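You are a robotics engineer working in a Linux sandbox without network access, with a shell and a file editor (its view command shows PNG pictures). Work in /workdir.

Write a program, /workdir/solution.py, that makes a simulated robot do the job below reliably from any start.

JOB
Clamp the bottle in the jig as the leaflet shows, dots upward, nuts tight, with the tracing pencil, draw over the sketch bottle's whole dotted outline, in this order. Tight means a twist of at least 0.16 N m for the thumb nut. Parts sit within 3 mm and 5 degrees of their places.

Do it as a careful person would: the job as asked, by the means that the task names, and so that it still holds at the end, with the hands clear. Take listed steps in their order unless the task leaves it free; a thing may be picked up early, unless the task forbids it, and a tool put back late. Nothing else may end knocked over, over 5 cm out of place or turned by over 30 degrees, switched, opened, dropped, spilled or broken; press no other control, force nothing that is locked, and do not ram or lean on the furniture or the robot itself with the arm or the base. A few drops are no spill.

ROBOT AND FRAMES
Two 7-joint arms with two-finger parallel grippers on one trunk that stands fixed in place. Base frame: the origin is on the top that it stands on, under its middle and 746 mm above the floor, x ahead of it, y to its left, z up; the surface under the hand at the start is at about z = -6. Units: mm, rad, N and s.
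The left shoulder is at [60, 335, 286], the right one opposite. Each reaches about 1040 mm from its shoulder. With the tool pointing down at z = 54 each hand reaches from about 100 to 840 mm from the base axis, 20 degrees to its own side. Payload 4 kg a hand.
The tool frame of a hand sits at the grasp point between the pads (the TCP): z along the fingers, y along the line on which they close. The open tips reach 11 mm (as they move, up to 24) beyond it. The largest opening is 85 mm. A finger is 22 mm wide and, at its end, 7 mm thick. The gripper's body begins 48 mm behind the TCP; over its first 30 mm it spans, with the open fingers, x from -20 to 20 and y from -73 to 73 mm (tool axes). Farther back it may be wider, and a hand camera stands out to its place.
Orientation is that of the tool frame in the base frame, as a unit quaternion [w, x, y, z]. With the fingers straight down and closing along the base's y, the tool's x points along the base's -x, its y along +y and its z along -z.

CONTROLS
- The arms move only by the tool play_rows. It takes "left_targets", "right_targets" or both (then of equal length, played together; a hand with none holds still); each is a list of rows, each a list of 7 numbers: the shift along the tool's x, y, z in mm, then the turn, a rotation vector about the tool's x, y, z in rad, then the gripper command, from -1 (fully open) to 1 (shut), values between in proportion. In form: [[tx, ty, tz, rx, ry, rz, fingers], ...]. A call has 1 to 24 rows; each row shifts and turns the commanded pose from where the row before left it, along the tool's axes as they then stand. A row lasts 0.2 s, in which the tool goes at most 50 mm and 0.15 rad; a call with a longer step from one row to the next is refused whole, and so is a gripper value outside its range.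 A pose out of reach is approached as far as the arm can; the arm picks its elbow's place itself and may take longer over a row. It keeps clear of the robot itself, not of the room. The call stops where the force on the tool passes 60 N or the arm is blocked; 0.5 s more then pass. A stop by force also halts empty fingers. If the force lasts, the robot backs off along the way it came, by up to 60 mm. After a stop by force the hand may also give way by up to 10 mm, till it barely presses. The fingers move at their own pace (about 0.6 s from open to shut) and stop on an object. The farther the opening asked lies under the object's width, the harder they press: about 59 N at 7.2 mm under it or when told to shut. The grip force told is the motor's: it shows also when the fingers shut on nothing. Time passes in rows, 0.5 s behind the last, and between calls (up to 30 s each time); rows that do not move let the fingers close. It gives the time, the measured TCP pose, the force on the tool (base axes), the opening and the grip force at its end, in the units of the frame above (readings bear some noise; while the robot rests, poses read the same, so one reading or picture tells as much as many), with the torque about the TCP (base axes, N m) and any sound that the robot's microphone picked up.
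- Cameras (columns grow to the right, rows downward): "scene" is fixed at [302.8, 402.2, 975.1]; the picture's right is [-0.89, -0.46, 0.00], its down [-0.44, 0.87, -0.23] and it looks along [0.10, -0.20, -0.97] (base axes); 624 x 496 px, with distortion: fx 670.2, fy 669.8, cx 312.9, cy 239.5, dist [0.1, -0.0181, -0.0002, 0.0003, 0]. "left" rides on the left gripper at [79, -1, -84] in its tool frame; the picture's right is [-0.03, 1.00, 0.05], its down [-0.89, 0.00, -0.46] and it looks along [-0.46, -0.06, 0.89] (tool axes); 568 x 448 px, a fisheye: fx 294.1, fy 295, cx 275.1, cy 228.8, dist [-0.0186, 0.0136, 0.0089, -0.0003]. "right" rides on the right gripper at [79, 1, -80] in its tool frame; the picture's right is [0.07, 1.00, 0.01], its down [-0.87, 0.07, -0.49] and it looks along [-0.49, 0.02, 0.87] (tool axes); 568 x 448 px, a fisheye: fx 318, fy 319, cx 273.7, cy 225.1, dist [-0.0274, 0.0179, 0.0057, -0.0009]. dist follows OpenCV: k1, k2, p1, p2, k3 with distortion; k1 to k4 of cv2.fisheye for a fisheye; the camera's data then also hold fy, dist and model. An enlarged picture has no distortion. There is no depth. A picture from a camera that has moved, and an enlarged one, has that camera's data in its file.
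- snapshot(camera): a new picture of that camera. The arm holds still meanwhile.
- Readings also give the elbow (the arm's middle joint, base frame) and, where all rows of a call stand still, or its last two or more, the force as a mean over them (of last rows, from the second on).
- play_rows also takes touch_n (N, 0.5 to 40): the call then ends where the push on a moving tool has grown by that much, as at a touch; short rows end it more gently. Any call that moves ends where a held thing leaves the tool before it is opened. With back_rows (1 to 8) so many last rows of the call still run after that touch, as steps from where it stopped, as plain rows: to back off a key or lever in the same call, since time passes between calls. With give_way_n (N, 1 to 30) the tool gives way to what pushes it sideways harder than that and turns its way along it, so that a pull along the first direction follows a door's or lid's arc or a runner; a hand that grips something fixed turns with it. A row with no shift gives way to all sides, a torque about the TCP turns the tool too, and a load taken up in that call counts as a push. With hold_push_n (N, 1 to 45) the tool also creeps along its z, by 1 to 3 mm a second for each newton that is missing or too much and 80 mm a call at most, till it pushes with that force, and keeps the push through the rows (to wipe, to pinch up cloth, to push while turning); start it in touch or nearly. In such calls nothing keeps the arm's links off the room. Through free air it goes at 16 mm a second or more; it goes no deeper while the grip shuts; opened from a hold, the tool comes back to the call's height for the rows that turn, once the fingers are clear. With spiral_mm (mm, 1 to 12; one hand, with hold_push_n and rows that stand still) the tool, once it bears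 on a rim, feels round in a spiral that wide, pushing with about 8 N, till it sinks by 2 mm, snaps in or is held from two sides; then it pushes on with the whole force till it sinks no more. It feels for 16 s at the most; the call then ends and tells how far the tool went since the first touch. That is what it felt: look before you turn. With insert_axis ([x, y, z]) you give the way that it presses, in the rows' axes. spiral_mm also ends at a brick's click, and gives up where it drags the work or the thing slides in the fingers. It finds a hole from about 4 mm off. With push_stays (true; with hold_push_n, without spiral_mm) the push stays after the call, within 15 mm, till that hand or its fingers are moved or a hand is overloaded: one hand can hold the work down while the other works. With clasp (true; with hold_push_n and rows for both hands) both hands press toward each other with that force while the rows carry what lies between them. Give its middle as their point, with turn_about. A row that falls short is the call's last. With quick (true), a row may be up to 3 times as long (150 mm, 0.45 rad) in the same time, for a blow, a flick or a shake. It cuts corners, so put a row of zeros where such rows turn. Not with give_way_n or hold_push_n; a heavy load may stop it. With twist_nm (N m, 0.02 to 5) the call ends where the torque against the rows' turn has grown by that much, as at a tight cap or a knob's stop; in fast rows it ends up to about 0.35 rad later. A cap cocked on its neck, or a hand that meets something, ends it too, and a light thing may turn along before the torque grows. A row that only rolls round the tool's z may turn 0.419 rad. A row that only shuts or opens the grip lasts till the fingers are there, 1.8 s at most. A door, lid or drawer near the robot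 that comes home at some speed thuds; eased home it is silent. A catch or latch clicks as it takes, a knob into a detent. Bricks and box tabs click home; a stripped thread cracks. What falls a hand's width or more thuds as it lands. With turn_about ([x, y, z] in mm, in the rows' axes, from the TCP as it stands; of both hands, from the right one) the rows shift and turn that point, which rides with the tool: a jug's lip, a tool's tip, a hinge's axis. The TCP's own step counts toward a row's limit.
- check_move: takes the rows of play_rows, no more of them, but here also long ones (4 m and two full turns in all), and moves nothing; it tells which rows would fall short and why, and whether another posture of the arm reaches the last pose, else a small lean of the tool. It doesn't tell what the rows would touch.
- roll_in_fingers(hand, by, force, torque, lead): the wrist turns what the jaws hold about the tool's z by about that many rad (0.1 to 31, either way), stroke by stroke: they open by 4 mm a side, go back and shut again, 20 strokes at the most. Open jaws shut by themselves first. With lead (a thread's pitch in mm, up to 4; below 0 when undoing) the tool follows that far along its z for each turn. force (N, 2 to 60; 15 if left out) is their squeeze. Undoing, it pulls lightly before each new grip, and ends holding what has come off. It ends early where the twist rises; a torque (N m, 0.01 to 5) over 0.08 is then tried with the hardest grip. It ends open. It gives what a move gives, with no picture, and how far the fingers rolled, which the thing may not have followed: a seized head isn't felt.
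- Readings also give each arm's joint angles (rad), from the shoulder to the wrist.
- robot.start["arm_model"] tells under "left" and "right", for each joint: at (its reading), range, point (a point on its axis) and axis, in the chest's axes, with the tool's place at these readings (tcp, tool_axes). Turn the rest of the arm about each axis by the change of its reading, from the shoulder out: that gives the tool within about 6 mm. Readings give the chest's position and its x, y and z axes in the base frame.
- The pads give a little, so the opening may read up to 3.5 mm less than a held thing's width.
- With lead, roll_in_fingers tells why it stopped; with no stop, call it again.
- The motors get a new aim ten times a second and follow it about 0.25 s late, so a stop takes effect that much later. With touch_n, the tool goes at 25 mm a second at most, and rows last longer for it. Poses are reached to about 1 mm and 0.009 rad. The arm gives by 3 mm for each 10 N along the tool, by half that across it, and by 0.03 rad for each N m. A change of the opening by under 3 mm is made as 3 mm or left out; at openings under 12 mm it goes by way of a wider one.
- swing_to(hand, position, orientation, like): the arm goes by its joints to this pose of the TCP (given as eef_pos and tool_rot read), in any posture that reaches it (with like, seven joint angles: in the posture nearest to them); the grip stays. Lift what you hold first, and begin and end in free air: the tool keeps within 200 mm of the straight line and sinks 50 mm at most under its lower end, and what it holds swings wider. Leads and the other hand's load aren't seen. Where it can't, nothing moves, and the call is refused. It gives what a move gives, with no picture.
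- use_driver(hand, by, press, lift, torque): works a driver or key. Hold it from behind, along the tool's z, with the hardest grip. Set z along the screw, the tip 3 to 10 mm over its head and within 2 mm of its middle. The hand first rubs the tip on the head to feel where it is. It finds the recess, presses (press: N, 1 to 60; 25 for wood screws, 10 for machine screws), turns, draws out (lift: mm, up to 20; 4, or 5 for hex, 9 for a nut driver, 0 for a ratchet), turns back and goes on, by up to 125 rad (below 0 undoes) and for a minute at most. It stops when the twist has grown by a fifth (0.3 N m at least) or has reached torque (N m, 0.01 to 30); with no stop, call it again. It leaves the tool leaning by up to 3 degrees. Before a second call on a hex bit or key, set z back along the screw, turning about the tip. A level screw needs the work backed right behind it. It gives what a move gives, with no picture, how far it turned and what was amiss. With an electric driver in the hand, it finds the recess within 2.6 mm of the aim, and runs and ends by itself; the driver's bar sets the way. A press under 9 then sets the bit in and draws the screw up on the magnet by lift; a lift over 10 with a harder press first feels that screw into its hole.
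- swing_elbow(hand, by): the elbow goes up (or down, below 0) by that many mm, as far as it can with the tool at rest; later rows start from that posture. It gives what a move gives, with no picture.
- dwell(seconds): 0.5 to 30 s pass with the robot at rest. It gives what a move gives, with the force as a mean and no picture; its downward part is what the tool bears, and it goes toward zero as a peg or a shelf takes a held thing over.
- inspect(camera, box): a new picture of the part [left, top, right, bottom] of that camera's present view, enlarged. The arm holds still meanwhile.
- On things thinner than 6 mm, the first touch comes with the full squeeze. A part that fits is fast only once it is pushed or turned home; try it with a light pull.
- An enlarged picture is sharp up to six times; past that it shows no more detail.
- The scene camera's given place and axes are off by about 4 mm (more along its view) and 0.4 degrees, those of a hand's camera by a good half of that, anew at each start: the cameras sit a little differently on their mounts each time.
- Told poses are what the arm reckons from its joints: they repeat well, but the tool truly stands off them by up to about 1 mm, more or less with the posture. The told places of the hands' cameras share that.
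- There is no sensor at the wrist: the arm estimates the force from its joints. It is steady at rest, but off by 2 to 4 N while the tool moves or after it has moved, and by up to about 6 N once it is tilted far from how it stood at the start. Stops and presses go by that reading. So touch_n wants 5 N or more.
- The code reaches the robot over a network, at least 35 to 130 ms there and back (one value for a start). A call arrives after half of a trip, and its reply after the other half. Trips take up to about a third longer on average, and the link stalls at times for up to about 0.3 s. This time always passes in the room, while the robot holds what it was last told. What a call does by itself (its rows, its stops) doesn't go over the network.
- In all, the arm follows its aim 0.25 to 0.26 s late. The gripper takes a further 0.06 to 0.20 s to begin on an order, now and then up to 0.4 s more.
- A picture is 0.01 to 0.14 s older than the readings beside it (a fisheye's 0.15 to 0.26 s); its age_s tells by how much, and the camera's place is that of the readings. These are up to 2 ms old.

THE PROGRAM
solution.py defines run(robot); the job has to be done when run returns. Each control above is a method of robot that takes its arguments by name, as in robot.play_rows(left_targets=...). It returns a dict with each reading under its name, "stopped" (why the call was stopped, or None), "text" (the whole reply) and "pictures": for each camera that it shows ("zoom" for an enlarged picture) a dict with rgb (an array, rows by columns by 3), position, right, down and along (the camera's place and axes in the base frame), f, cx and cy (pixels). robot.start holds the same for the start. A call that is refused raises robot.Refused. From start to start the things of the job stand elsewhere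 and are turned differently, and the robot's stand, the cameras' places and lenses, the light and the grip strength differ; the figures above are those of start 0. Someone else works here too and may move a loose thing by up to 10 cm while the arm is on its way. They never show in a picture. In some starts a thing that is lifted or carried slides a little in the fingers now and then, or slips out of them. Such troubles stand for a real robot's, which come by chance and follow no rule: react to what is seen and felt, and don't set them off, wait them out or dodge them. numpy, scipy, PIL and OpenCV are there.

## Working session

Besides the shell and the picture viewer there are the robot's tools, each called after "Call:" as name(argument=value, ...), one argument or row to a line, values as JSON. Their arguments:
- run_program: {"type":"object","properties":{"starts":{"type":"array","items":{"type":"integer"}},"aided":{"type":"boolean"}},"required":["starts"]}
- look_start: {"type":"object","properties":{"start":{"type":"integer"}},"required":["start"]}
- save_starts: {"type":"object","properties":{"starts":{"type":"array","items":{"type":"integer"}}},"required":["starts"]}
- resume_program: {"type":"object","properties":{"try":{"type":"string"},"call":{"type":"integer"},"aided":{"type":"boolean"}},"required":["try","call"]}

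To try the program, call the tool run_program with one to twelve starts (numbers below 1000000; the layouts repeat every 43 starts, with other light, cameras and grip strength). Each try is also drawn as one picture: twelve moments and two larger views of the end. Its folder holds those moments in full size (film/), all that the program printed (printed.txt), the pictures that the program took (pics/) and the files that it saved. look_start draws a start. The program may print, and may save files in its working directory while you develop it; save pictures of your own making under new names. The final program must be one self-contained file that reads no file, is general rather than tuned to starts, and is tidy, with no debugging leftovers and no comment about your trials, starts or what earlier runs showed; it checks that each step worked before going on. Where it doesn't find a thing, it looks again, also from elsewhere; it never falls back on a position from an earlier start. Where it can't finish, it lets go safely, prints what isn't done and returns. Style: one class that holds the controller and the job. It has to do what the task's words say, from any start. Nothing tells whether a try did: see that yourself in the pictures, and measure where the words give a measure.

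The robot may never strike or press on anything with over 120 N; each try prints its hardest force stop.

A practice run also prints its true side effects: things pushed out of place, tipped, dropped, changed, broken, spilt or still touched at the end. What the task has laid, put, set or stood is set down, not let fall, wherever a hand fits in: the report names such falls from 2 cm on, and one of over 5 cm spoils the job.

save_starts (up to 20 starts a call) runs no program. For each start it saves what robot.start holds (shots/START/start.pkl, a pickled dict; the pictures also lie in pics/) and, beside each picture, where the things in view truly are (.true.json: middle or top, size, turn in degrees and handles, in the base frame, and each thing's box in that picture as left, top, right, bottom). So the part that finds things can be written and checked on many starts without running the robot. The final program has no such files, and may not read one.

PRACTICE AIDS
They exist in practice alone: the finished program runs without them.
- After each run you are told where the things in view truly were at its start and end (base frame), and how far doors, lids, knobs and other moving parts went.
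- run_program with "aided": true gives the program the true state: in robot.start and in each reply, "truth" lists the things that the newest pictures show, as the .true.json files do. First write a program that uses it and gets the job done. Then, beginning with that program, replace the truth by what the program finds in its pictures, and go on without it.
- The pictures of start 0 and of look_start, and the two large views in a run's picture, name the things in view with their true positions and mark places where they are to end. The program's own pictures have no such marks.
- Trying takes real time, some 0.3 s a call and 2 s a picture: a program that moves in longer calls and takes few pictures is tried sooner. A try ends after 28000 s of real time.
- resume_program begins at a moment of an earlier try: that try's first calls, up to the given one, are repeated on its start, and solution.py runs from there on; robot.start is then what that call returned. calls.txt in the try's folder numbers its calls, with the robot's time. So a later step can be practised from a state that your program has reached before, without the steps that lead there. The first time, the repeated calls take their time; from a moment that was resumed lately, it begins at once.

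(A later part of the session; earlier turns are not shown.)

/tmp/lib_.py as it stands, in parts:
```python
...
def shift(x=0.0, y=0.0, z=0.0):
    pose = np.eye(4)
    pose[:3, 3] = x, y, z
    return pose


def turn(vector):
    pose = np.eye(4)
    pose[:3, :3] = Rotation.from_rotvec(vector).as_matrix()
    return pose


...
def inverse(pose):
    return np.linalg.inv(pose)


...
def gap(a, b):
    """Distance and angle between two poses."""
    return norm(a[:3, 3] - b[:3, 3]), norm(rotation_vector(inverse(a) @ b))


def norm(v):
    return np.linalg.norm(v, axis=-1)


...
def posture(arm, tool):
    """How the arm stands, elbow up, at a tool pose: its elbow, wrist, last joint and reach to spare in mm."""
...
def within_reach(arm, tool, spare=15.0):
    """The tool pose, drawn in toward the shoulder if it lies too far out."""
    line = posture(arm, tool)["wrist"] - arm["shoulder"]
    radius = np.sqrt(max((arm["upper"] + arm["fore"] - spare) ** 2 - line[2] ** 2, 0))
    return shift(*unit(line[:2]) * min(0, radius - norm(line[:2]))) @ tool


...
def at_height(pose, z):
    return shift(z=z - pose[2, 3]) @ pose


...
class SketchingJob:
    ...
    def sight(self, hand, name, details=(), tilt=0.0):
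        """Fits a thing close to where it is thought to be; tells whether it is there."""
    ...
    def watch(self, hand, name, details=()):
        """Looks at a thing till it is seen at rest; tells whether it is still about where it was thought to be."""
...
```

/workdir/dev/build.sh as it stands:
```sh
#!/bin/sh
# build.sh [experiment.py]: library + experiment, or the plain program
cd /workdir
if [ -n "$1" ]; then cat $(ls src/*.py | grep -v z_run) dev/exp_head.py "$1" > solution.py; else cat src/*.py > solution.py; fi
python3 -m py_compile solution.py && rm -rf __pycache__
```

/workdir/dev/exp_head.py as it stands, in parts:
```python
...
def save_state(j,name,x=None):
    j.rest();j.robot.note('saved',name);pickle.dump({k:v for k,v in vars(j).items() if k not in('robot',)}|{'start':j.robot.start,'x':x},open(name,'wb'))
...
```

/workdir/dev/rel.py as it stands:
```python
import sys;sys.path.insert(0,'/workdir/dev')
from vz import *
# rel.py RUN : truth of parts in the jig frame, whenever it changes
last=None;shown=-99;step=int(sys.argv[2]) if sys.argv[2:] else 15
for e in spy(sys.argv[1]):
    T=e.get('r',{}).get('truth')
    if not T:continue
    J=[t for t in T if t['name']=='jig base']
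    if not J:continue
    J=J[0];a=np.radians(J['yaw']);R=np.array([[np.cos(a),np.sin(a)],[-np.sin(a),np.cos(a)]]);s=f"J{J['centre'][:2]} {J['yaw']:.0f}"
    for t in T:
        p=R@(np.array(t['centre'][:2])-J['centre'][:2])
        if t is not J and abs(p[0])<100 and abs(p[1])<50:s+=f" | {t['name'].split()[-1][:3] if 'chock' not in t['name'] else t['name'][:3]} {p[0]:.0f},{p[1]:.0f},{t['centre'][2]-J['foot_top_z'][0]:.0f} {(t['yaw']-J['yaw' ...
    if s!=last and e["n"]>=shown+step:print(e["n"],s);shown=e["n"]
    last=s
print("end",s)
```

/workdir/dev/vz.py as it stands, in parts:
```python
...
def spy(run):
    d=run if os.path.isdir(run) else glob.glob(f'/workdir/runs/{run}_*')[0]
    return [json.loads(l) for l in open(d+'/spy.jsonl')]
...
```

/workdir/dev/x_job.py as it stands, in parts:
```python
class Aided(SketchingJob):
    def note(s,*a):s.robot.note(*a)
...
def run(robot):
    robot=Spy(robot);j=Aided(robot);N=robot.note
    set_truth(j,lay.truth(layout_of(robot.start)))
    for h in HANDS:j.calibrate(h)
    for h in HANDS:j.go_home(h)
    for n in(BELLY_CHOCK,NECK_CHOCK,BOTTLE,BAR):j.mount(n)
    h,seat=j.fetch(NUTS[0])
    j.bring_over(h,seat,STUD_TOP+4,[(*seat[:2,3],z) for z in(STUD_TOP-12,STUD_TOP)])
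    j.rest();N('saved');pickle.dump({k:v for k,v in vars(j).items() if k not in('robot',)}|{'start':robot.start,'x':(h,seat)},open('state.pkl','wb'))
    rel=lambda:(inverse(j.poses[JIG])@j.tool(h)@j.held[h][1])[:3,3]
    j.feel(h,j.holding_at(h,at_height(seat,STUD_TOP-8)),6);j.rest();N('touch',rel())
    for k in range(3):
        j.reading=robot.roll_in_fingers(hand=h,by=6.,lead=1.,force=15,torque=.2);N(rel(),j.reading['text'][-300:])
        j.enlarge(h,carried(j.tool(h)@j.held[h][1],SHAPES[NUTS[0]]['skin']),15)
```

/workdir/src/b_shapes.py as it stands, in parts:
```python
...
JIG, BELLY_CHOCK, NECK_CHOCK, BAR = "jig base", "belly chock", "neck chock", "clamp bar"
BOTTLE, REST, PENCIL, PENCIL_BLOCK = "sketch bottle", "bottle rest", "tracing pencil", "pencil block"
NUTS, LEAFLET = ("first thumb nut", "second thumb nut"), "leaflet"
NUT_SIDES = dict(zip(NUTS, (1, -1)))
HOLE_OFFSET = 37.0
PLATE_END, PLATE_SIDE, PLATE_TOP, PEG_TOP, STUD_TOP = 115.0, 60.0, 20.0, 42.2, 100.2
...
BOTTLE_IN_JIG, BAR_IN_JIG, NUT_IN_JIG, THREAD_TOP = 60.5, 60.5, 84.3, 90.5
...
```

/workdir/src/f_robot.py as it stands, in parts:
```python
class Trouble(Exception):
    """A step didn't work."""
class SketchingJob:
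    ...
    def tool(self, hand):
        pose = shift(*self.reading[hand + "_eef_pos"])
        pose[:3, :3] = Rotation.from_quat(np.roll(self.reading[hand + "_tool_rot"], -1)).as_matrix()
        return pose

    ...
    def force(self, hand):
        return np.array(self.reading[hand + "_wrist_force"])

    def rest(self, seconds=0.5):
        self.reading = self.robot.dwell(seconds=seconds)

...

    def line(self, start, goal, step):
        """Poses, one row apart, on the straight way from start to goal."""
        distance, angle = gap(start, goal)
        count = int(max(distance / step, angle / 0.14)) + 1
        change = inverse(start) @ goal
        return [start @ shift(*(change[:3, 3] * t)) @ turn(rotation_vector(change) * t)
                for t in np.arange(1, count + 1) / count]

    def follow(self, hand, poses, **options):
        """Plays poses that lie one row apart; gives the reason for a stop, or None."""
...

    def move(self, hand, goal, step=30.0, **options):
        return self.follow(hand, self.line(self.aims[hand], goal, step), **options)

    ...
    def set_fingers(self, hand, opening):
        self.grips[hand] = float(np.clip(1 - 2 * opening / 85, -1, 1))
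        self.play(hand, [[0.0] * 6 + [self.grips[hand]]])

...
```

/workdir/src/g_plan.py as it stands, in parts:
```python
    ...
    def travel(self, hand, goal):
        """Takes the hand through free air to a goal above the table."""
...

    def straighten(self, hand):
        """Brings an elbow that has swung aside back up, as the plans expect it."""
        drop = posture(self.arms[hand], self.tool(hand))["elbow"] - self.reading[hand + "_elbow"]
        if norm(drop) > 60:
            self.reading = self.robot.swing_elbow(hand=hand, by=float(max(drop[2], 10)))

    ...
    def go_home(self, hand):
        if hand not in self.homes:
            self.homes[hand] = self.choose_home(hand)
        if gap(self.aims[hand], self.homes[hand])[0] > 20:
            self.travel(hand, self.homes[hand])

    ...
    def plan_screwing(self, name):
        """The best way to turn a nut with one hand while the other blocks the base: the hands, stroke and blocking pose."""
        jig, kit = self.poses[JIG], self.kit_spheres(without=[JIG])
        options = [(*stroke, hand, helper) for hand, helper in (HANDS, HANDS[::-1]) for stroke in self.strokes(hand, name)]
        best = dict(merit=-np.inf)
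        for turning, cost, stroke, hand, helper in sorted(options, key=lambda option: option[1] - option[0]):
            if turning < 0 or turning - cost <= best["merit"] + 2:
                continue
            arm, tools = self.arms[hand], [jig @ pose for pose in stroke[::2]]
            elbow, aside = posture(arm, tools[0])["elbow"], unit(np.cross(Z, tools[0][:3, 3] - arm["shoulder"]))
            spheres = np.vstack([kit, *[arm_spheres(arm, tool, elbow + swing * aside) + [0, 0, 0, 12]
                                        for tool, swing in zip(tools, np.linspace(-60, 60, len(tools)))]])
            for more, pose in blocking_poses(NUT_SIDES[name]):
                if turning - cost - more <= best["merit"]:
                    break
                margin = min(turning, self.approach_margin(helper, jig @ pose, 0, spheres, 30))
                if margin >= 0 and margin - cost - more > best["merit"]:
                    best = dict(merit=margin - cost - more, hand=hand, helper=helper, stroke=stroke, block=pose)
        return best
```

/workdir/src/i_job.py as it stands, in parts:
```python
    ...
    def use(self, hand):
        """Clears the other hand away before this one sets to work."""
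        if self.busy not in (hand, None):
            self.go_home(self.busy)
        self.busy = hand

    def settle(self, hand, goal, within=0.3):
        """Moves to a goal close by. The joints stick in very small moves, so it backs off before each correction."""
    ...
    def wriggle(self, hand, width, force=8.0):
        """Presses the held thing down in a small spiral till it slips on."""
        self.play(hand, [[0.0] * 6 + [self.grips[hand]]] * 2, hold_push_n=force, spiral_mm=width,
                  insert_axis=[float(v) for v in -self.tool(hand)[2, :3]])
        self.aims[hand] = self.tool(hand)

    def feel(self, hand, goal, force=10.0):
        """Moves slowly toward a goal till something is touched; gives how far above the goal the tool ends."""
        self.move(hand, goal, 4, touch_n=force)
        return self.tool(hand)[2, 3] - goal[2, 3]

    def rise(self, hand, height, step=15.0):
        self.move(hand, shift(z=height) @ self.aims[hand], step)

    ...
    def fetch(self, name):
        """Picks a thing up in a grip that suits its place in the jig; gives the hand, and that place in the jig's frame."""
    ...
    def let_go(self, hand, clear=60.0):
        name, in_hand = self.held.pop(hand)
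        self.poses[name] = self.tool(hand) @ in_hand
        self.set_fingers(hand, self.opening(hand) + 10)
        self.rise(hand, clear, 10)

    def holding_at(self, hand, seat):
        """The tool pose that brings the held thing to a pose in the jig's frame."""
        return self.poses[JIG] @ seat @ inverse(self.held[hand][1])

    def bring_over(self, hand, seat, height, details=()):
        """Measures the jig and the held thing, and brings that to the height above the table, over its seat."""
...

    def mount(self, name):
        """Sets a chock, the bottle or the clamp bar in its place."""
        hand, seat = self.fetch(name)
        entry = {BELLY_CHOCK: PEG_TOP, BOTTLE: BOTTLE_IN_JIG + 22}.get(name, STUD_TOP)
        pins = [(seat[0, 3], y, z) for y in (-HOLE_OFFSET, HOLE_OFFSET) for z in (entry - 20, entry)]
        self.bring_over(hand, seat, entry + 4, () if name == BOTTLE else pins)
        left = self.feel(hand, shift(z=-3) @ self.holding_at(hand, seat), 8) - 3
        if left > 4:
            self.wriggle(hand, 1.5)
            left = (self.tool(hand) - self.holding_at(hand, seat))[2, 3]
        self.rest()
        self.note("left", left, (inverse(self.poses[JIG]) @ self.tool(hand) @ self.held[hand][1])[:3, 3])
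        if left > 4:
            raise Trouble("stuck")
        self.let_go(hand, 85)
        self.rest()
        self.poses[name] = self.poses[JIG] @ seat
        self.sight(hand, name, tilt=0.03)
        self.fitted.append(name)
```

```bash
cd /workdir && python3 - <<'EOF'
s=open('src/f_robot.py').read()
s=s.replace('''    def line(self, start, goal, step):''','''    def line(self, start, goal, step, turn_step=0.14):''').replace("angle / 0.14)","angle / turn_step)")
s=s.replace('''    def move(self, hand, goal, step=30.0, **options):
        return self.follow(hand, self.line(self.aims[hand], goal, step), **options)''','''    def move(self, hand, goal, step=30.0, turn_step=0.14, **options):
        return self.follow(hand, self.line(self.aims[hand], goal, step, turn_step), **options)''')
open('src/f_robot.py','w').write(s)
s=open('src/g_plan.py').read()
s=s.replace('''[jig @ pose for pose in stroke[::2]]
''','''[jig @ pose for pose in (shift(z=85) @ stroke[0], *stroke[::2])]
''').replace('posture(arm, tools[0])["elbow"]','posture(arm, tools[1])["elbow"]')
open('src/g_plan.py','w').write(s)
s=open('src/i_job.py').read()
s=s[:s.index("    def mount(")]+'''    def mount(self, name):
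        """Sets a chock, the bottle, the clamp bar or a nut in its place."""
        hand, seat = self.fetch(name)
        entry = {BELLY_CHOCK: PEG_TOP, BOTTLE: BOTTLE_IN_JIG + 22}.get(name, STUD_TOP)
        sides = [NUT_SIDES[name]] if name in NUTS else [] if name == BOTTLE else [-1, 1]
        self.bring_over(hand, seat, entry + 4, [(seat[0, 3], side * HOLE_OFFSET, z) for side in sides for z in (entry - 16, entry)])
        left = self.feel(hand, shift(z=-3) @ self.holding_at(hand, seat), 8) - 3
        if left > 4:
            self.wriggle(hand, 1.5)
            left = (self.tool(hand) - self.holding_at(hand, seat))[2, 3]
        self.rest()
        self.note("left", left, (inverse(self.poses[JIG]) @ self.tool(hand) @ self.held[hand][1])[:3, 3], self.force(hand))
        if left > 4:
            raise Trouble("stuck")
        self.let_go(hand, 85)
        self.rest()
        self.poses[name] = self.poses[JIG] @ seat
        self.sight(hand, name, tilt=0.03)
        self.fitted.append(name)

    def block_jig(self, hand, pose):
        """Stands the shut fingers beside the base, which is so light that it would turn with a nut."""
        self.use(hand)
        self.travel(hand, within_reach(self.arms[hand], shift(z=110) @ self.poses[JIG] @ pose))
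        if not self.watch(hand, JIG):
            raise Trouble("the jig base has moved")
        self.set_fingers(hand, 0)
        if any(self.feel(hand, shift(z=height) @ self.poses[JIG] @ pose) > 3 for height in (30, 0)):
            self.rise(hand, 80)
            raise Trouble("something is in the way beside the jig base")

    def twist(self, hand):
        """The twist in N m with which the nut between the open fingers resists being turned further."""
        self.set_fingers(hand, 0)
        torques = []
        for _ in range(4):
            self.move(hand, self.aims[hand] @ turn(0.03 * Z))
            self.rest()
            torques.append(self.reading[hand + "_torque"][2])
        self.set_fingers(hand, 36)
        self.rest()
        self.note("twist", torques, self.reading[hand + "_torque"][2])
        return np.mean(torques[1:]) - self.reading[hand + "_torque"][2]

    def screw(self, name):
        """Runs a nut down its stud and tightens it."""
        plan = self.plan_screwing(name)
        if "hand" not in plan:
            raise Trouble(f"there is no room to turn the {name}")
        hand, helper, stroke = plan["hand"], plan["helper"], plan["stroke"]
        self.note("screw", hand, plan["merit"], len(stroke), plan["block"][:3, 3])
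        self.block_jig(helper, plan["block"])
        self.busy = hand
        self.set_fingers(hand, 44)
        self.travel(hand, within_reach(self.arms[hand], shift(z=75) @ self.poses[JIG] @ stroke[0]))
        if not self.watch(hand, name):
            raise Trouble(f"the {name} isn't on its stud")
        first, last = [self.poses[JIG] @ pose for pose in (stroke[0], shift(z=-1.5) @ stroke[-1])]
        first[:2, 3] = last[:2, 3] = self.poses[name][:2, 3]
        self.set_fingers(hand, 36)
        if any(self.feel(hand, shift(z=height) @ first) > 3 for height in (22, 0)):
            raise Trouble(f"something is in the way of the {name}")
        self.settle(hand, first)
        for _ in range(8 + int(60 / gap(first, last)[1])):
            self.set_fingers(hand, 0)
            stopped = self.move(hand, last, turn_step=0.105, twist_nm=0.33)
            self.note("stroke", round(gap(first, self.tool(hand))[1], 2), self.reading[hand + "_torque"], self.force(hand))
            self.set_fingers(hand, 36)
            self.move(hand, first)
            self.straighten(hand, 130)
            if stopped and self.twist(hand) > 0.26:
                break
        self.rise(hand, 75)
        self.poses[name] = at_height(self.poses[name], self.poses[JIG][2, 3] + NUT_IN_JIG)
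        self.rest()
        self.sight(hand, name, tilt=0.03)
        self.go_home(hand)
        self.busy = helper
        self.rise(helper, 100)
'''
open('src/i_job.py','w').write(s)
s=open('src/g_plan.py').read()
s=s.replace("def straighten(self, hand):","def straighten(self, hand, beyond=60.0):").replace("if norm(drop) > 60:","if norm(drop) > beyond:")
open('src/g_plan.py','w').write(s)
s=open('src/i_job.py').read()
s=s.replace("self.move(hand, shift(z=height) @ self.aims[hand], step)","self.move(hand, within_reach(self.arms[hand], shift(z=height) @ self.aims[hand], 4), step)")
open('src/i_job.py','w').write(s)
s=open('dev/x_job.py').read()
s=s[:s.index("    for n in(BELLY")]+'''    for n in(BELLY_CHOCK,NECK_CHOCK,BOTTLE,BAR,*NUTS):j.mount(n)
    save_state(j,'nuts.pkl')
    for n in NUTS:j.screw(n)
    save_state(j,'tight.pkl')
'''
open('dev/x_job.py','w').write(s)
EOF
dev/build.sh dev/x_job.py
```

```text
(no output)
```

Call:
run_program(
  starts=[0,3,9,21],
  aided=true,
)

```text
start 0: the program crashed; ended at 363 s after 292 calls; force stops 0; side effects: the hand isn't clear of jig base; picture: runs/026_start0/film.png
truly, at the start (base frame, mm): jig base middle [343.0, 252.0, 44.0], turned 52.0 degrees; belly chock middle [421.0, 430.0, 9.0], turned 34.0 degrees; neck chock middle [383.0, 109.0, 14.0], turned -15.0 degrees; sketch bottle middle [118.0, 115.0, 33.0], turned -134.0 degrees; clamp bar middle [466.0, 514.0, 6.0], turned -33.0 degrees; thumb nut middle [518.0, 288.0, 1.0], turned -144.0 degrees; thumb nut middle [612.0, 292.0, 1.0], turned 29.0 degrees; tracing pencil middle [235.0, -17.0, 62.0], turned -27.0 degrees; sketching leaflet middle [561.0, -5.0, 130.0], turned -146.0 degrees; pencil block middle [235.0, -17.0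, 17.0], turned -134.0 degrees; bottle rest middle [124.0, 108.0, 11.0], turned 136.0 degrees
truly, at the end (base frame, mm): jig base middle [343.0, 252.0, 44.0], turned 52.0 degrees; belly chock middle [370.0, 287.0, 29.0], turned 52.0 degrees; neck chock middle [303.0, 201.0, 34.0], turned -128.0 degrees; sketch bottle middle [344.0, 253.0, 54.0], turned 142.0 degrees; clamp bar middle [303.0, 202.0, 66.0], turned -129.0 degrees; thumb nut middle [274.0, 225.0, 91.0], turned 51.0 degrees; thumb nut middle [332.0, 178.0, 91.0], turned 52.0 degrees; tracing pencil middle [235.0, -17.0, 62.0], turned -27.0 degrees; pencil block middle [235.0, -17.0, 17.0], turned -134.0 degrees; sketching leaflet middle [561.0, -5.0, 130.0], turned -146.0 degrees; bottle rest middle [124.0, 108.0, 11.0], turned 136.0 degrees; acrylic tub middle [278.0, -444.0, 29.0], turned -169.0 degrees
Traceback (most recent call last):
  File "solution.py", line 1218, in run
    for n in NUTS:j.screw(n)
                  ~~~~~~~^^^
  File "solution.py", line 1144, in screw
    self.travel(hand, within_reach(self.arms[hand], shift(z=75) @ self.poses[JIG] @ stroke[0]))
    ~~~~~~~~~~~^^^^^^^^^^^^^^^^^^^^^^^^^^^^^^^^^^^^^^^^^^^^^^^^^^^^^^^^^^^^^^^^^^^^^^^^^^^^^^^^
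  File "solution.py", line 801, in travel
    raise Trouble(f"there is no clear way for the {hand} hand")
<run_path>.Trouble: there is no clear way for the right hand

start 3: the program ran to its end; ended at 930 s after 611 calls; force stops 0; side effects: none; picture: runs/026_start3/film.png
truly, at the start (base frame, mm): jig base middle [269.0, -247.0, 41.0], turned -90.0 degrees; belly chock middle [102.0, -77.0, 6.0], turned 156.0 degrees; neck chock middle [370.0, -473.0, 11.0], turned -169.0 degrees; sketch bottle middle [164.0, -559.0, 30.0], turned -121.0 degrees; clamp bar middle [386.0, -263.0, 3.0], turned -50.0 degrees; thumb nut middle [389.0, -126.0, -2.0], turned 123.0 degrees; thumb nut middle [319.0, 101.0, -2.0], turned -146.0 degrees; tracing pencil middle [234.0, -416.0, 59.0], turned 27.0 degrees; sketching leaflet middle [578.0, -173.0, 119.0], turned -77.0 degrees; pencil block middle [234.0, -416.0, 14.0], turned -100.0 degrees; bottle rest middle [172.0, -564.0, 8.0], turned 149.0 degrees; art brush middle [562.0, -841.0, 121.0], turned -121.0 degrees; art brush middle [593.0, -825.0, 119.0], turned -44.0 degrees; art brush middle [591.0, -837.0, 120.0], turned -37.0 degrees; art brush middle [574.0, -845.0, 120.0], turned -89.0 degrees; acrylic tub middle [683.0, -684.0, 31.0], turned -78.0 degrees
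truly, at the end (base frame, mm): jig base middle [264.0, -248.0, 41.0], turned -92.0 degrees; belly chock middle [262.0, -292.0, 26.0], turned -92.0 degrees; neck chock middle [266.0, -183.0, 31.0], turned 88.0 degrees; sketch bottle middle [264.0, -248.0, 50.0], turned -2.0 degrees; clamp bar middle [266.0, -184.0, 63.0], turned -92.0 degrees; thumb nut middle [303.0, -185.0, 87.0], turned 124.0 degrees; thumb nut middle [229.0, -182.0, 82.0], turned -119.0 degrees; tracing pencil middle [234.0, -416.0, 59.0], turned 27.0 degrees; pencil block middle [234.0, -416.0, 14.0], turned -100.0 degrees; bottle rest middle [171.0, -564.0, 8.0], turned 150.0 degrees; sketching leaflet middle [578.0, -173.0, 119.0], turned -77.0 degrees

start 9: the program crashed; ended at 143 s after 97 calls; force stops 0; side effects: none; picture: runs/026_start9/film.png
truly, at the start (base frame, mm): jig base middle [187.0, -13.0, 47.0], turned 46.0 degrees; belly chock middle [231.0, 164.0, 12.0], turned 70.0 degrees; neck chock middle [239.0, -231.0, 17.0], turned 20.0 degrees; sketch bottle middle [394.0, -334.0, 36.0], turned -71.0 degrees; clamp bar middle [416.0, 65.0, 9.0], turned -161.0 degrees; thumb nut middle [101.0, 254.0, 4.0], turned -141.0 degrees; thumb nut middle [368.0, 223.0, 4.0], turned -11.0 degrees; tracing pencil middle [471.0, -154.0, 65.0], turned -163.0 degrees; sketching leaflet middle [555.0, 131.0, 128.0], turned -86.0 degrees; acrylic tub middle [741.0, -462.0, 33.0], turned -96.0 degrees; art brush middle [664.0, -645.0, 126.0], turned -144.0 degrees; bottle rest middle [403.0, -331.0, 14.0], turned -161.0 degrees; art brush middle [673.0, -653.0, 126.0], turned -112.0 degrees; art brush middle [699.0, -642.0, 124.0], turned -67.0 degrees; art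 brush middle [691.0, -652.0, 126.0], turned -61.0 degrees; sketching brush holder middle [681.0, -632.0, 74.0], turned -162.0 degrees
truly, at the end (base frame, mm): jig base middle [187.0, -13.0, 47.0], turned 46.0 degrees; belly chock middle [218.0, 18.0, 32.0], turned 46.0 degrees; neck chock middle [142.0, -60.0, 37.0], turned 46.0 degrees; sketch bottle middle [394.0, -334.0, 36.0], turned -71.0 degrees; clamp bar middle [416.0, 65.0, 9.0], turned -161.0 degrees; thumb nut middle [101.0, 254.0, 4.0], turned -141.0 degrees; thumb nut middle [368.0, 223.0, 4.0], turned -11.0 degrees; tracing pencil middle [471.0, -154.0, 65.0], turned -163.0 degrees; bottle rest middle [403.0, -331.0, 14.0], turned -161.0 degrees; pencil block middle [471.0, -154.0, 20.0], turned -127.0 degrees; acrylic tub middle [741.0, -462.0, 33.0], turned -96.0 degrees
Traceback (most recent call last):
  File "solution.py", line 1216, in run
    for n in(BELLY_CHOCK,NECK_CHOCK,BOTTLE,BAR,*NUTS):j.mount(n)
                                                      ~~~~~~~^^^
  File "solution.py", line 1092, in mount
    hand, seat = self.fetch(name)
                 ~~~~~~~~~~^^^^^^
  File "solution.py", line 1055, in fetch
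    if self.take(name, plan):
       ~~~~~~~~~^^^^^^^^^^^^
  File "solution.py", line 1027, in take
    self.travel(hand, within_reach(self.arms[hand], shift(z=85) @ planned @ grip))
    ~~~~~~~~~~~^^^^^^^^^^^^^^^^^^^^^^^^^^^^^^^^^^^^^^^^^^^^^^^^^^^^^^^^^^^^^^^^^^^
  File "solution.py", line 801, in travel
    raise Trouble(f"there is no clear way for the {hand} hand")
<run_path>.Trouble: there is no clear way for the left hand

start 21: the program crashed; ended at 44 s after 27 calls; force stops 0; side effects: jig chock belly is still touched; picture: runs/026_start21/film.png
truly, at the start (base frame, mm): jig base middle [206.0, -18.0, 45.0], turned 108.0 degrees; belly chock middle [193.0, 328.0, 10.0], turned -90.0 degrees; neck chock middle [281.0, 175.0, 15.0], turned -89.0 degrees; sketch bottle middle [227.0, -328.0, 34.0], turned -115.0 degrees; clamp bar middle [331.0, -53.0, 7.0], turned -8.0 degrees; thumb nut middle [392.0, 115.0, 2.0], turned -33.0 degrees; thumb nut middle [390.0, -86.0, 2.0], turned -116.0 degrees; tracing pencil middle [392.0, -170.0, 63.0], turned 174.0 degrees; sketching leaflet middle [563.0, 39.0, 129.0], turned -84.0 degrees; pencil block middle [392.0, -170.0, 18.0], turned -64.0 degrees; acrylic tub middle [687.0, -446.0, 32.0], turned -129.0 degrees; bottle rest middle [236.0, -332.0, 12.0], turned 155.0 degrees
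truly, at the end (base frame, mm): jig base middle [206.0, -18.0, 45.0], turned 108.0 degrees; belly chock middle [193.0, 328.0, 56.0], turned -90.0 degrees; neck chock middle [281.0, 175.0, 15.0], turned -89.0 degrees; sketch bottle middle [227.0, -328.0, 34.0], turned -115.0 degrees; clamp bar middle [331.0, -53.0, 7.0], turned -8.0 degrees; thumb nut middle [392.0, 115.0, 2.0], turned -33.0 degrees; thumb nut middle [390.0, -86.0, 2.0], turned -116.0 degrees; tracing pencil middle [392.0, -170.0, 63.0], turned 174.0 degrees
Traceback (most recent call last):
  File "solution.py", line 1216, in run
    for n in(BELLY_CHOCK,NECK_CHOCK,BOTTLE,BAR,*NUTS):j.mount(n)
                                                      ~~~~~~~^^^
  File "solution.py", line 1095, in mount
    self.bring_over(hand, seat, entry + 4, [(seat[0, 3], side * HOLE_OFFSET, z) for side in sides for z in (entry - 16, entry)])
    ~~~~~~~~~~~~~~~^^^^^^^^^^^^^^^^^^^^^^^^^^^^^^^^^^^^^^^^^^^^^^^^^^^^^^^^^^^^^^^^^^^^^^^^^^^^^^^^^^^^^^^^^^^^^^^^^^^^^^^^^^^^^
  File "solution.py", line 1076, in bring_over
    self.travel(hand, max(lookouts, key=lambda pose: self.margin(hand, pose, self.opening(hand), spheres)))
    ~~~~~~~~~~~^^^^^^^^^^^^^^^^^^^^^^^^^^^^^^^^^^^^^^^^^^^^^^^^^^^^^^^^^^^^^^^^^^^^^^^^^^^^^^^^^^^^^^^^^^^^
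  File "solution.py", line 801, in travel
    raise Trouble(f"there is no clear way for the {hand} hand")
<run_path>.Trouble: there is no clear way for the right hand
```

```bash
cd /workdir; python3 dev/show.py 026_start3 -n | grep -v -e 'sight jig' -e closer -e 'in hand' | cut -c1-130; tail -1 runs/026_start3/spy.jsonl | cut -c1-40;  tail -2 runs/026_start3/spy.jsonl | cut -c1-40
```

```text
10 # plan belly chock 23.0 left 20
15 # sight belly chock 0.83 [-0.39 -1.17 -4.96] [0.   0.   0.75]
17 # sight belly chock 0.86 [-0.   -0.02 -0.03] [0.   0.   0.01]
40 # left 0.7609959997972808 [44.5   0.18 20.81] [0.5 3.2 5.2]
44 # sight belly chock 0.89 [0.41 0.25 0.75] [ 0.22 -0.12 -0.21]
44 # plan neck chock 21.88752041853911 right 20
52 # sight neck chock 0.97 [ 0.05 -0.09 -0.55] [-0.   -0.    0.48]
54 # sight neck chock 0.96 [-0.03 -0.09  0.04] [-0.  0. -0.]
84 # left -0.3459335077248227 [-64.51  -0.17  19.71] [ 1.1  1.4 -0.5]
88 # sight neck chock 0.89 [0.46 0.05 0.26] [-0.42 -0.29  0.06]
88 # plan sketch bottle 22.0 right 20
97 # sight sketch bottle 0.93 [0.39 0.51 0.26] [-0.    0.    0.45]
99 # sight sketch bottle 0.94 [-0.02  0.   -0.  ] [ 0.    0.   -0.02]
120 # left 0.881181545177661 [ 0.2  -0.01 61.31] [-2.4  1.7  0.3]
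124 # sight sketch bottle 0.95 [-0.22  0.24  1.08] [ 0.    0.34 -0.02]
124 # plan clamp bar 30.0 right 20
129 # sight clamp bar 1.0 [ 0.39  0.48 -0.42] [ 0.    0.   -0.08]
131 # sight clamp bar 1.0 [-0.07  0.08 -0.05] [ 0.  0. -0.]
169 # left 0.506715581951795 [-65.1    0.1   61.11] [ 1.1  1.8 -1.2]
173 # sight clamp bar 0.97 [ 0.16 -0.06  0.64] [ 0.02 -0.03  0.14]
173 # plan first thumb nut 30.0 right 20
179 # sight first thumb nut 0.94 [-0.57 -0.15 -0.95] [ 0.  -0.  -6.3]
181 # sight first thumb nut 0.91 [-0.47 -0.08 -1.28] [ 0.  -0.  -6.3]
183 # sight first thumb nut 0.92 [ 0.07 -0.04  0.13] [ 0.  -0.  -6.3]
215 # left -0.4402644495588959 [-65.8   37.07  90.06] [-0.2  0.5  1.2]
219 # sight first thumb nut 0.91 [-0.56  0.42 -0.06] [ 0.31 -0.68 -6.3 ]
219 # plan second thumb nut 27.0 left 20
228 # sight second thumb nut 0.91 [-1.   -1.09 -4.89] [ 0.  -0.  -6.3]
230 # sight second thumb nut 0.91 [-0.53 -0.1  -1.34] [ 0.  -0.  -6.3]
232 # sight second thumb nut 0.88 [0.07 0.04 0.23] [ 0.  -0.  -6.3]
259 # left -0.3450783310212273 [-65.52 -37.36  90.16] [-1.   1.7  2.2]
263 # sight second thumb nut 0.97 [0.   0.21 0.14] [ 0.43 -0.66 -6.3 ]
264 # saved nuts.pkl
264 # screw right 7.999999999999999 5 [-141.62  -47.33   32.51]
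278 # sight first thumb nut 0.99 [-0.64 -3.18  3.22] [-0.01 -0.01 -1.11]
280 # sight first thumb nut 0.98 [0.03 0.22 0.45] [-0.07 -0.03 -5.67]
301 # stroke 0.1 [0.05, 0.24, -0.18] [ 1.1  0.1 -1.4]
314 # twist [0.32, 0.25, 0.33, 0.48] 0.14
316 # stroke 1.12 [-0.19, 0.22, 0.0] [ 1.3  1.5 -0.3]
329 # twist [0.12, 0.1, 0.18, 0.41] 0.12
331 # stroke 1.17 [-0.25, 0.13, -0.11] [ 1.1  0.9 -1. ]
344 # twist [0.31, 0.5, 0.55, 0.75] 0.04
347 # sight first thumb nut 0.82 [ 0.23 -1.27  5.35] [-0.31 -0.65  0.55]
350 # screw left 25.0 9 [137.73  47.    31.2 ]
367 # sight second thumb nut 0.96 [ 1.46  1.07 -4.3 ] [-0.07 -0.05 -6.25]
369 # sight second thumb nut 0.95 [ 0.21 -0.61 -1.61] [-0.07 -0.05 -6.27]
371 # sight second thumb nut 0.96 [ 0.03 -0.02  0.15] [-0.07 -0.05 -6.27]
381 # stroke 2.39 [0.1, 0.17, 0.18] [2.4 6.2 4.4]
385 # stroke 2.4 [0.04, 0.31, 0.06] [2.4 6.6 4.2]
389 # stroke 2.39 [0.03, -0.23, 0.09] [2.2 5.8 2.2]
393 # stroke 2.4 [0.04, 0.18, 0.02] [1.4 4.8 3.7]
397 # stroke 2.4 [-0.05, 0.04, 0.03] [-0.4  4.8  0.7]
401 # stroke 2.39 [0.45, 0.43, -0.05] [1.3 4.3 4.3]
405 # stroke 2.4 [0.24, -0.09, 0.16] [-2.2  3.2  0.5]
409 # stroke 2.41 [-0.03, -0.01, -0.01] [-6.   0.4  2.9]
413 # stroke 2.4 [0.0, 0.14, 0.1] [-7.6 -1.   4.1]
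417 # stroke 2.4 [0.2, -0.12, 0.05] [-6.8  0.6 -0.5]
421 # stroke 2.4 [0.23, -0.07, -0.05] [-2.4  6.7  3.5]
425 # stroke 2.4 [-0.15, 0.1, 0.09] [ 0.5  7.2 -0.3]
429 # stroke 2.4 [0.24, -0.26, 0.02] [2.1 7.2 3.6]
433 # stroke 2.39 [0.26, 0.06, 0.16] [2.6 2.8 2.7]
437 # stroke 2.4 [0.48, -0.01, 0.0] [3.8 1.4 0.5]
441 # stroke 1.93 [0.05, 0.03, 0.35] [ 0.1 -0.6  0.6]
454 # twist [0.21, 0.13, 0.3, -0.07] -0.1
456 # stroke 0.19 [-0.19, -0.13, -0.31] [-1.4  2.6  2.4]
469 # twist [0.11, 0.36, 0.16, -0.04] 0.04
471 # stroke 0.14 [0.36, 0.0, -0.38] [0.8 1.5 0. ]
484 # twist [0.03, 0.16, 0.3, -0.07] -0.01
486 # stroke 0.14 [-0.38, 0.0, -0.42] [-0.5  2.3  2.2]
499 # twist [0.08, 0.02, 0.12, 0.23] 0.04
501 # stroke 0.15 [-0.49, 0.03, -0.45] [1.  1.2 1.2]
514 # twist [0.35, 0.2, 0.14, -0.01] 0.08
516 # stroke 0.13 [0.69, 0.24, -0.07] [ 1.2 -0.3  2.8]
529 # twist [0.06, 0.25, -0.01, 0.08] 0.05
531 # stroke 0.13 [0.56, -0.08, 0.03] [-1.  -0.7  1.1]
544 # twist [0.11, 0.18, 0.17, 0.14] 0.03
546 # stroke 0.15 [0.32, -0.33, -0.39] [-0.4 -1.4  0.2]
559 # twist [0.29, 0.11, 0.21, 0.03] 0.08
561 # stroke 0.14 [-0.62, -0.13, -0.47] [ 0.4  1.2 -0.5]
574 # twist [0.32, -0.03, -0.03, 0.09] 0.04
576 # stroke 0.15 [-0.42, -0.19, -0.33] [ 0.1  1.6 -1.2]
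589 # twist [0.11, 0.12, 0.24, 0.13] -0.02
591 # stroke 0.14 [-0.13, -0.03, -0.17] [-0.8  3.3  1.4]
604 # twist [0.03, 0.25, 0.3, 0.22] -0.05
607 # sight second thumb nut 1.0 [ 0.82 -2.35 -3.91] [0.62 0.79 2.03]
611 # saved tight.pkl
{"n": 611, "note": "saved tight.pkl"}
{"n": 611, "real": 1524.2, "call": "dwel
{"n": 611, "note": "saved tight.pkl"}
```

```bash
cd /workdir && cat > dev/timing.py <<'EOF'
import sys;sys.path.insert(0,'/workdir/dev')
from vz import *
import time,collections
for d in sorted(glob.glob(f'/workdir/runs/{sys.argv[1]}*')):
    E=[e for e in spy(d) if 'call' in e];end=os.path.getmtime(d+'/spy.jsonl');c=collections.defaultdict(lambda:[0,0])
    for a,b in zip(E,E[1:]):c[b['call']][0]+=1;c[b['call']][1]+=b['real']-a['real']
    print(d[14:],time.strftime('%H:%M',time.gmtime(end-E[-1]['real'])),time.strftime('%H:%M',time.gmtime(end)),{k:(n,round(t)) for k,(n,t) in c.items()})
    T=[(e['n'],e['real'],e['r']['time']) for e in E if 'time' in e['r']]
    if '-v' in sys.argv:print([(a[0],round((b[1]-a[1])/(b[2]-a[2]),1)) for a,b in zip(T[::40],T[40::40])])
EOF
python3 dev/timing.py 026 -v; python3 dev/rel.py 026_start3 1 | awk '$1>295 && $1<345 || $1>436' | awk '{print $1,$4,$(NF-5),$(NF-4),$(NF-1),$NF}' | awk 'NR%5==0' | paste - - -
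```

```text
026_start0 23:32 23:38 {'inspect': (53, 54), 'play_rows': (158, 226), 'dwell': (79, 77), 'swing_elbow': (2, 2)}
[(0, 1.0), (54, 1.0), (102, 1.0), (149, 1.0), (197, 0.9)]
026_start21 23:32 23:33 {'inspect': (6, 6), 'play_rows': (16, 24), 'swing_elbow': (1, 1), 'dwell': (4, 4)}
[]
026_start3 23:32 23:58 {'inspect': (64, 64), 'play_rows': (384, 1134), 'dwell': (158, 322), 'swing_elbow': (5, 5)}
[(0, 0.9), (53, 0.9), (102, 1.1), (154, 0.9), (198, 0.9), (252, 0.9), (297, 3.1), (337, 1.2), (383, 2.1), (423, 2.3), (463, 2.7), (503, 2.6), (543, 2.6)]
026_start9 23:32 23:35 {'inspect': (20, 20), 'play_rows': (51, 92), 'swing_elbow': (4, 4), 'dwell': (22, 22)}
[(0, 1.0)]Traceback (most recent call last):
  File "/workdir/dev/rel.py", line 5, in <module>
    for e in spy(sys.argv[1]):
             ~~~^^^^^^^^^^^^^
  File "/workdir/dev/vz.py", line 26, in spy
    d=run if os.path.isdir(run) else glob.glob(f'/workdir/runs/{run}_*')[0]
                                     ~~~~~~~~~~~~~~~~~~~~~~~~~~~~~~~~~~~^^^
IndexError: list index out of range
```

```bash
cd /workdir && sed -i "s|glob.glob(f'/workdir/runs/{run}_\*')\[0\]|sorted(glob.glob(f'/workdir/runs/{run}*'))[0]|" dev/vz.py; python3 dev/rel.py 026_start3 1 | awk '$1>285 && $1<345 || $1>436 && $1<520' | awk '{print $1,$4,$(NF-5),$(NF-4),$(NF-3),$(NF-1),$NF}' | awk 'NR%3==0' | paste - - -; python3 dev/show.py 026_start3 262 316 -t -p -q| cut -c1-170 | grep -v dwell
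```

```text
302 -90 -65,37,97 356 | -65,-37,97 0	306 -90 -65,37,97 354 | -65,-37,97 0	310 -90 -65,37,97 350 | -65,-37,97 0
316 -90 -65,37,96 291 | -65,-37,97 0	322 -90 -65,37,96 287 | -65,-37,97 0	327 -90 -65,37,96 284 | -65,-37,97 0
331 -90 -65,37,96 223 | -65,-37,97 0	337 -90 -65,37,96 220 | -65,-37,97 0	342 -90 -65,37,96 216 | -65,-37,97 0
442 -90 -65,37,96 217 | -65,-37,91 344	446 -90 -64,38,96 216 | -65,-36,91 343	449 -91 -66,37,96 217 | -65,-37,91 341
456 -91 -66,37,96 216 | -65,-37,91 334	467 -91 -66,37,96 216 | -65,-37,91 333	471 -91 -65,37,96 217 | -65,-37,91 335
490 -91 -65,37,96 217 | -65,-37,91 334	493 -91 -65,38,96 217 | -65,-36,91 334	497 -91 -65,37,96 216 | -65,-37,91 333
506 -91 -65,38,96 216 | -64,-36,91 333	509 -92 -64,38,96 217 | -65,-36,91 333	513 -92 -65,37,96 217 | -65,-37,91 333
517 -92 -65,36,96 217 | -65,-37,91 336		
263 pics/301_zoom.png left
263 # sight second thumb nut 0.97 [0.   0.21 0.14] [ 0.43 -0.66 -6.3 ]
264 # saved nuts.pkl
264 # screw right 7.999999999999999 5 [-141.62  -47.33   32.51]
265 play_r l  t384.4 [221.4,-104.9,126.3] F[1.7,0.9,-1.1] o33.8/0 T[-0.16,0.20,0.26] [0.000,-0.479,0.825,-0.299]
266 swing_ l by=10.0 t386.9 [221.2,-105.3,126.4] F[1.0,0.7,-0.3] o33.8/0 T[0.03,0.02,0.11] [0.000,-0.479,0.825,-0.299]
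268 pics/307_zoom.png left
268 # sight jig base 0.87 [2.41 2.52 1.17] [-0.   -0.    0.11]
270 pics/309_zoom.png left
270 # sight jig base 0.9 [-0.01  0.06 -0.07] [-0.   -0.   -0.01]
271 play_r l  t391.4 [221.1,-105.2,126.3] F[0.9,0.7,-0.1] o0.0/60 T[0.05,0.01,0.12] [0.000,-0.479,0.825,-0.299]
272 play_r l touch_n=10.0 t396.0 [223.5,-106.5,47.5] F[0.7,0.7,-0.1] o0.0/60 T[-0.08,0.20,0.09] [-0.001,-0.479,0.826,-0.298]
273 play_r l touch_n=10.0 t398.2 [223.6,-107.6,18.8] F[2.7,0.2,0.0] o0.0/60 T[0.07,0.46,-0.03] [0.000,-0.479,0.825,-0.299]
274 play_r r  t399.3 [-107.5,-613.3,241.1] F[-0.3,0.3,-0.5] o44.3/0 T[-0.03,0.00,-0.06] [-0.001,-0.494,0.870,0.002]
275 play_r r  t403.0 [289.9,-535.1,204.1] F[0.6,1.5,-0.4] o44.3/0 T[-0.32,0.27,0.07] [-0.001,0.866,-0.499,-0.003]
276 play_r r  t406.6 [310.0,-184.3,174.0] F[-0.1,2.1,-0.9] o44.3/0 T[-0.38,0.10,0.04] [0.000,0.999,-0.040,-0.002]
278 pics/318_zoom.png right
278 # sight first thumb nut 0.99 [-0.64 -3.18  3.22] [-0.01 -0.01 -1.11]
280 pics/320_zoom.png right
280 # sight first thumb nut 0.98 [0.03 0.22 0.45] [-0.07 -0.03 -5.67]
281 play_r r  t410.9 [309.9,-184.4,173.9] F[-0.1,2.1,-0.9] o36.4/0 T[-0.38,0.08,0.02] [0.000,0.999,-0.040,-0.003]
282 play_r r touch_n=10.0 t414.4 [305.8,-182.9,119.9] F[2.1,1.1,-1.5] o36.4/0 T[-0.26,0.32,0.10] [0.000,0.999,-0.039,-0.003]
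283 play_r r touch_n=10.0 t416.2 [306.2,-182.5,98.1] F[-0.5,1.0,0.1] o36.4/0 T[-0.14,0.05,0.23] [0.000,0.999,-0.040,-0.003]
284 play_r r  t417.0 [305.2,-182.2,98.4] F[-0.4,0.9,-0.1] o36.4/0 T[-0.18,0.07,0.10] [0.000,0.999,-0.040,-0.003]
286 play_r r  t419.1 [306.8,-181.5,100.0] F[-0.2,0.5,-0.6] o36.4/0 T[-0.07,0.14,-0.06] [0.000,0.999,-0.040,-0.002]
287 play_r r  t419.9 [305.9,-182.4,97.9] F[0.0,0.5,-0.9] o36.4/0 T[-0.04,0.21,0.00] [0.000,0.999,-0.040,-0.003]
289 play_r r  t421.9 [306.0,-180.5,100.1] F[0.6,0.9,-1.0] o36.4/0 T[-0.17,0.16,0.01] [0.000,0.999,-0.040,-0.002]
290 play_r r  t422.7 [305.0,-181.7,97.5] F[0.0,0.9,-0.5] o36.4/0 T[-0.15,0.20,0.22] [0.000,0.999,-0.040,-0.003]
292 play_r r  t424.6 [306.7,-181.5,99.9] F[-0.4,0.6,-0.9] o36.4/0 T[-0.10,0.08,0.03] [0.000,0.999,-0.040,-0.003]
293 play_r r  t425.4 [305.0,-181.8,97.6] F[-0.2,1.2,-0.8] o36.4/0 T[-0.24,0.02,0.11] [0.000,0.999,-0.039,-0.003]
295 play_r r  t427.4 [305.9,-180.8,99.8] F[-0.8,1.0,-1.2] o36.4/0 T[-0.23,-0.02,0.04] [0.000,0.999,-0.040,-0.002]
296 play_r r  t428.2 [305.1,-181.6,97.2] F[-0.2,1.3,-1.5] o36.4/0 T[-0.23,0.16,0.28] [0.000,0.999,-0.040,-0.003]
298 play_r r  t430.1 [306.6,-181.7,99.6] F[0.0,0.9,-1.7] o36.4/0 T[-0.31,0.18,0.09] [0.000,0.999,-0.040,-0.003]
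299 play_r r  t430.9 [305.3,-181.7,97.5] F[0.1,0.8,-1.7] o36.4/0 T[-0.21,0.22,0.23] [0.000,0.999,-0.039,-0.003]
300 play_r r  t432.2 [305.3,-182.1,97.7] F[0.3,0.2,-1.6] o23.8/81 T[-0.20,0.31,0.25] [0.000,0.999,-0.039,-0.003]
301 play_r r twist_nm=0.33 t433.2 [305.4,-182.1,97.8] F[1.1,0.1,-1.4] o23.8/80 T[0.05,0.24,-0.18] [0.001,0.996,-0.085,-0.005] STOP:stopped in row 3 (right hand): the torq
301 # stroke 0.1 [0.05, 0.24, -0.18] [ 1.1  0.1 -1.4]
302 play_r r  t434.3 [305.3,-182.1,97.8] F[0.7,0.5,-1.7] o36.0/0 T[-0.11,0.26,0.00] [0.001,0.997,-0.080,-0.005]
303 play_r r  t435.1 [305.1,-181.9,97.6] F[0.5,1.0,-1.5] o36.0/0 T[-0.31,0.15,0.04] [0.002,1.000,-0.030,0.002]
304 play_r r  t436.3 [305.1,-182.1,97.5] F[0.4,0.0,-0.8] o23.8/81 T[-0.24,0.21,0.02] [0.002,1.000,-0.030,0.001]
305 play_r r  t437.1 [305.1,-182.1,97.5] F[-0.1,1.2,-1.2] o23.8/80 T[-0.26,0.14,0.20] [0.002,0.999,-0.044,0.001]
307 play_r r  t439.1 [305.3,-181.8,97.6] F[-0.2,1.6,-1.4] o23.8/80 T[-0.23,0.20,0.26] [0.003,0.998,-0.059,0.002]
309 play_r r  t441.0 [305.3,-181.8,97.6] F[0.3,1.1,-1.5] o23.8/80 T[-0.23,0.12,0.39] [0.003,0.997,-0.071,0.001]
311 play_r r  t442.9 [305.3,-181.8,97.6] F[0.0,1.2,-0.8] o23.8/81 T[-0.34,0.11,0.52] [0.004,0.996,-0.084,0.001]
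313 play_r r  t445.1 [305.2,-181.8,97.4] F[0.3,1.5,-1.7] o36.0/0 T[-0.24,0.25,0.15] [0.003,0.996,-0.093,0.001]
314 # twist [0.32, 0.25, 0.33, 0.48] 0.14
315 play_r r  t447.4 [305.3,-181.8,98.0] F[0.6,1.3,-0.5] o23.8/81 T[-0.24,0.25,0.13] [0.003,0.996,-0.092,0.001]
316 play_r r twist_nm=0.33 t451.8 [306.1,-181.3,98.5] F[1.3,1.5,-0.3] o23.8/80 T[-0.19,0.22,0.00] [0.003,0.826,-0.564,0.000] STOP:stopped in row 11 (right hand): the torq
316 # stroke 1.12 [-0.19, 0.22, 0.0] [ 1.3  1.5 -0.3]
```

```bash
cd /workdir && python3 dev/show.py 026_start3 0 265 -n | grep -e 'sight jig' -e 'in hand' | cut -c1-100 | awk 'NR<9||NR>22'; python3 dev/show.py 026_start0 -n | grep -e nut | cut -c1-100;  python3 dev/show.py 026_start3 172 232 -p | grep pics | paste - - - -
```

```text
29 # sight jig base 0.89 [ 0.65 -0.54 -5.51] [ 0.   -0.    0.23]
31 # sight jig base 0.91 [-0.02 -0.   -0.06] [ 0.   -0.   -0.03]
33 # in hand belly chock [0.96, 0.95] [-0.04  1.04 -0.01] [ 0.02 -0.18  0.52]
36 # in hand belly chock [0.96, 0.96] [ 0.04 -0.02 -0.02] [ 0.06  0.   -0.03]
67 # sight jig base 0.86 [-0.92  0.87  4.88] [ 0.   -0.   -0.25]
69 # sight jig base 0.86 [-0.03  0.02  0.07] [ 0.    0.   -0.01]
71 # in hand neck chock [0.91, 0.92] [-0.18 -0.12  0.11] [ 0.04 -0.22  0.1 ]
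74 # in hand neck chock [0.84, 0.84] [-0.45 -0.03  0.39] [-0.03 -0.31  0.06]
246 # in hand second thumb nut [1.0, 0.99] [ 0.26  0.49 -0.4 ] [-0.02  0.27  0.  ]
249 # in hand second thumb nut [1.0, 1.0] [-0.39  0.    0.43] [ 0.04 -0.47  0.  ]
175 # plan first thumb nut 30.0 left 20
181 # sight first thumb nut 0.98 [1.17 0.35 2.47] [-0.  -0.  -6.3]
183 # sight first thumb nut 0.97 [0.03 0.02 0.01] [-0.  -0.  -6.3]
202 # in hand first thumb nut [0.97, 0.98] [-0.11  0.8   0.06] [-0.03 -0.38  0.  ]
205 # in hand first thumb nut [0.94, 0.93] [ 0.34  0.01 -0.32] [ 0.02  0.51 -0.  ]
227 # sight first thumb nut 0.94 [ 0.33  0.52 -1.06] [ 0.66  0.05 -6.3 ]
227 # plan second thumb nut 30.0 left 20
231 # sight second thumb nut 0.96 [ 1.96 -0.88  2.68] [-0.  -0.  -6.3]
233 # sight second thumb nut 0.94 [-0.28 -0.03 -0.7 ] [ 0.  -0.  -6.3]
262 # in hand second thumb nut [0.98, 0.98] [-0.28  0.74 -0.33] [-0.1  0.2 -0. ]
265 # in hand second thumb nut [0.97, 0.97] [ 0.15  0.02 -0.22] [-0.03  0.    0.  ]
282 # sight second thumb nut 0.93 [-0.07  0.09  0.05] [ 0.6  -0.12 -6.3 ]
283 # saved nuts.pkl
173 pics/204_zoom.png right	179 pics/211_zoom.png right	181 pics/213_zoom.png right	183 pics/215_zoom.png right
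201 pics/235_zoom.png right	203 pics/237_zoom.png right	204 pics/238_zoom.png right	205 pics/239_zoom.png right
208 pics/242_zoom.png right	219 pics/254_zoom.png right	228 pics/264_zoom.png left	230 pics/266_zoom.png left
232 pics/268_zoom.png left			
```

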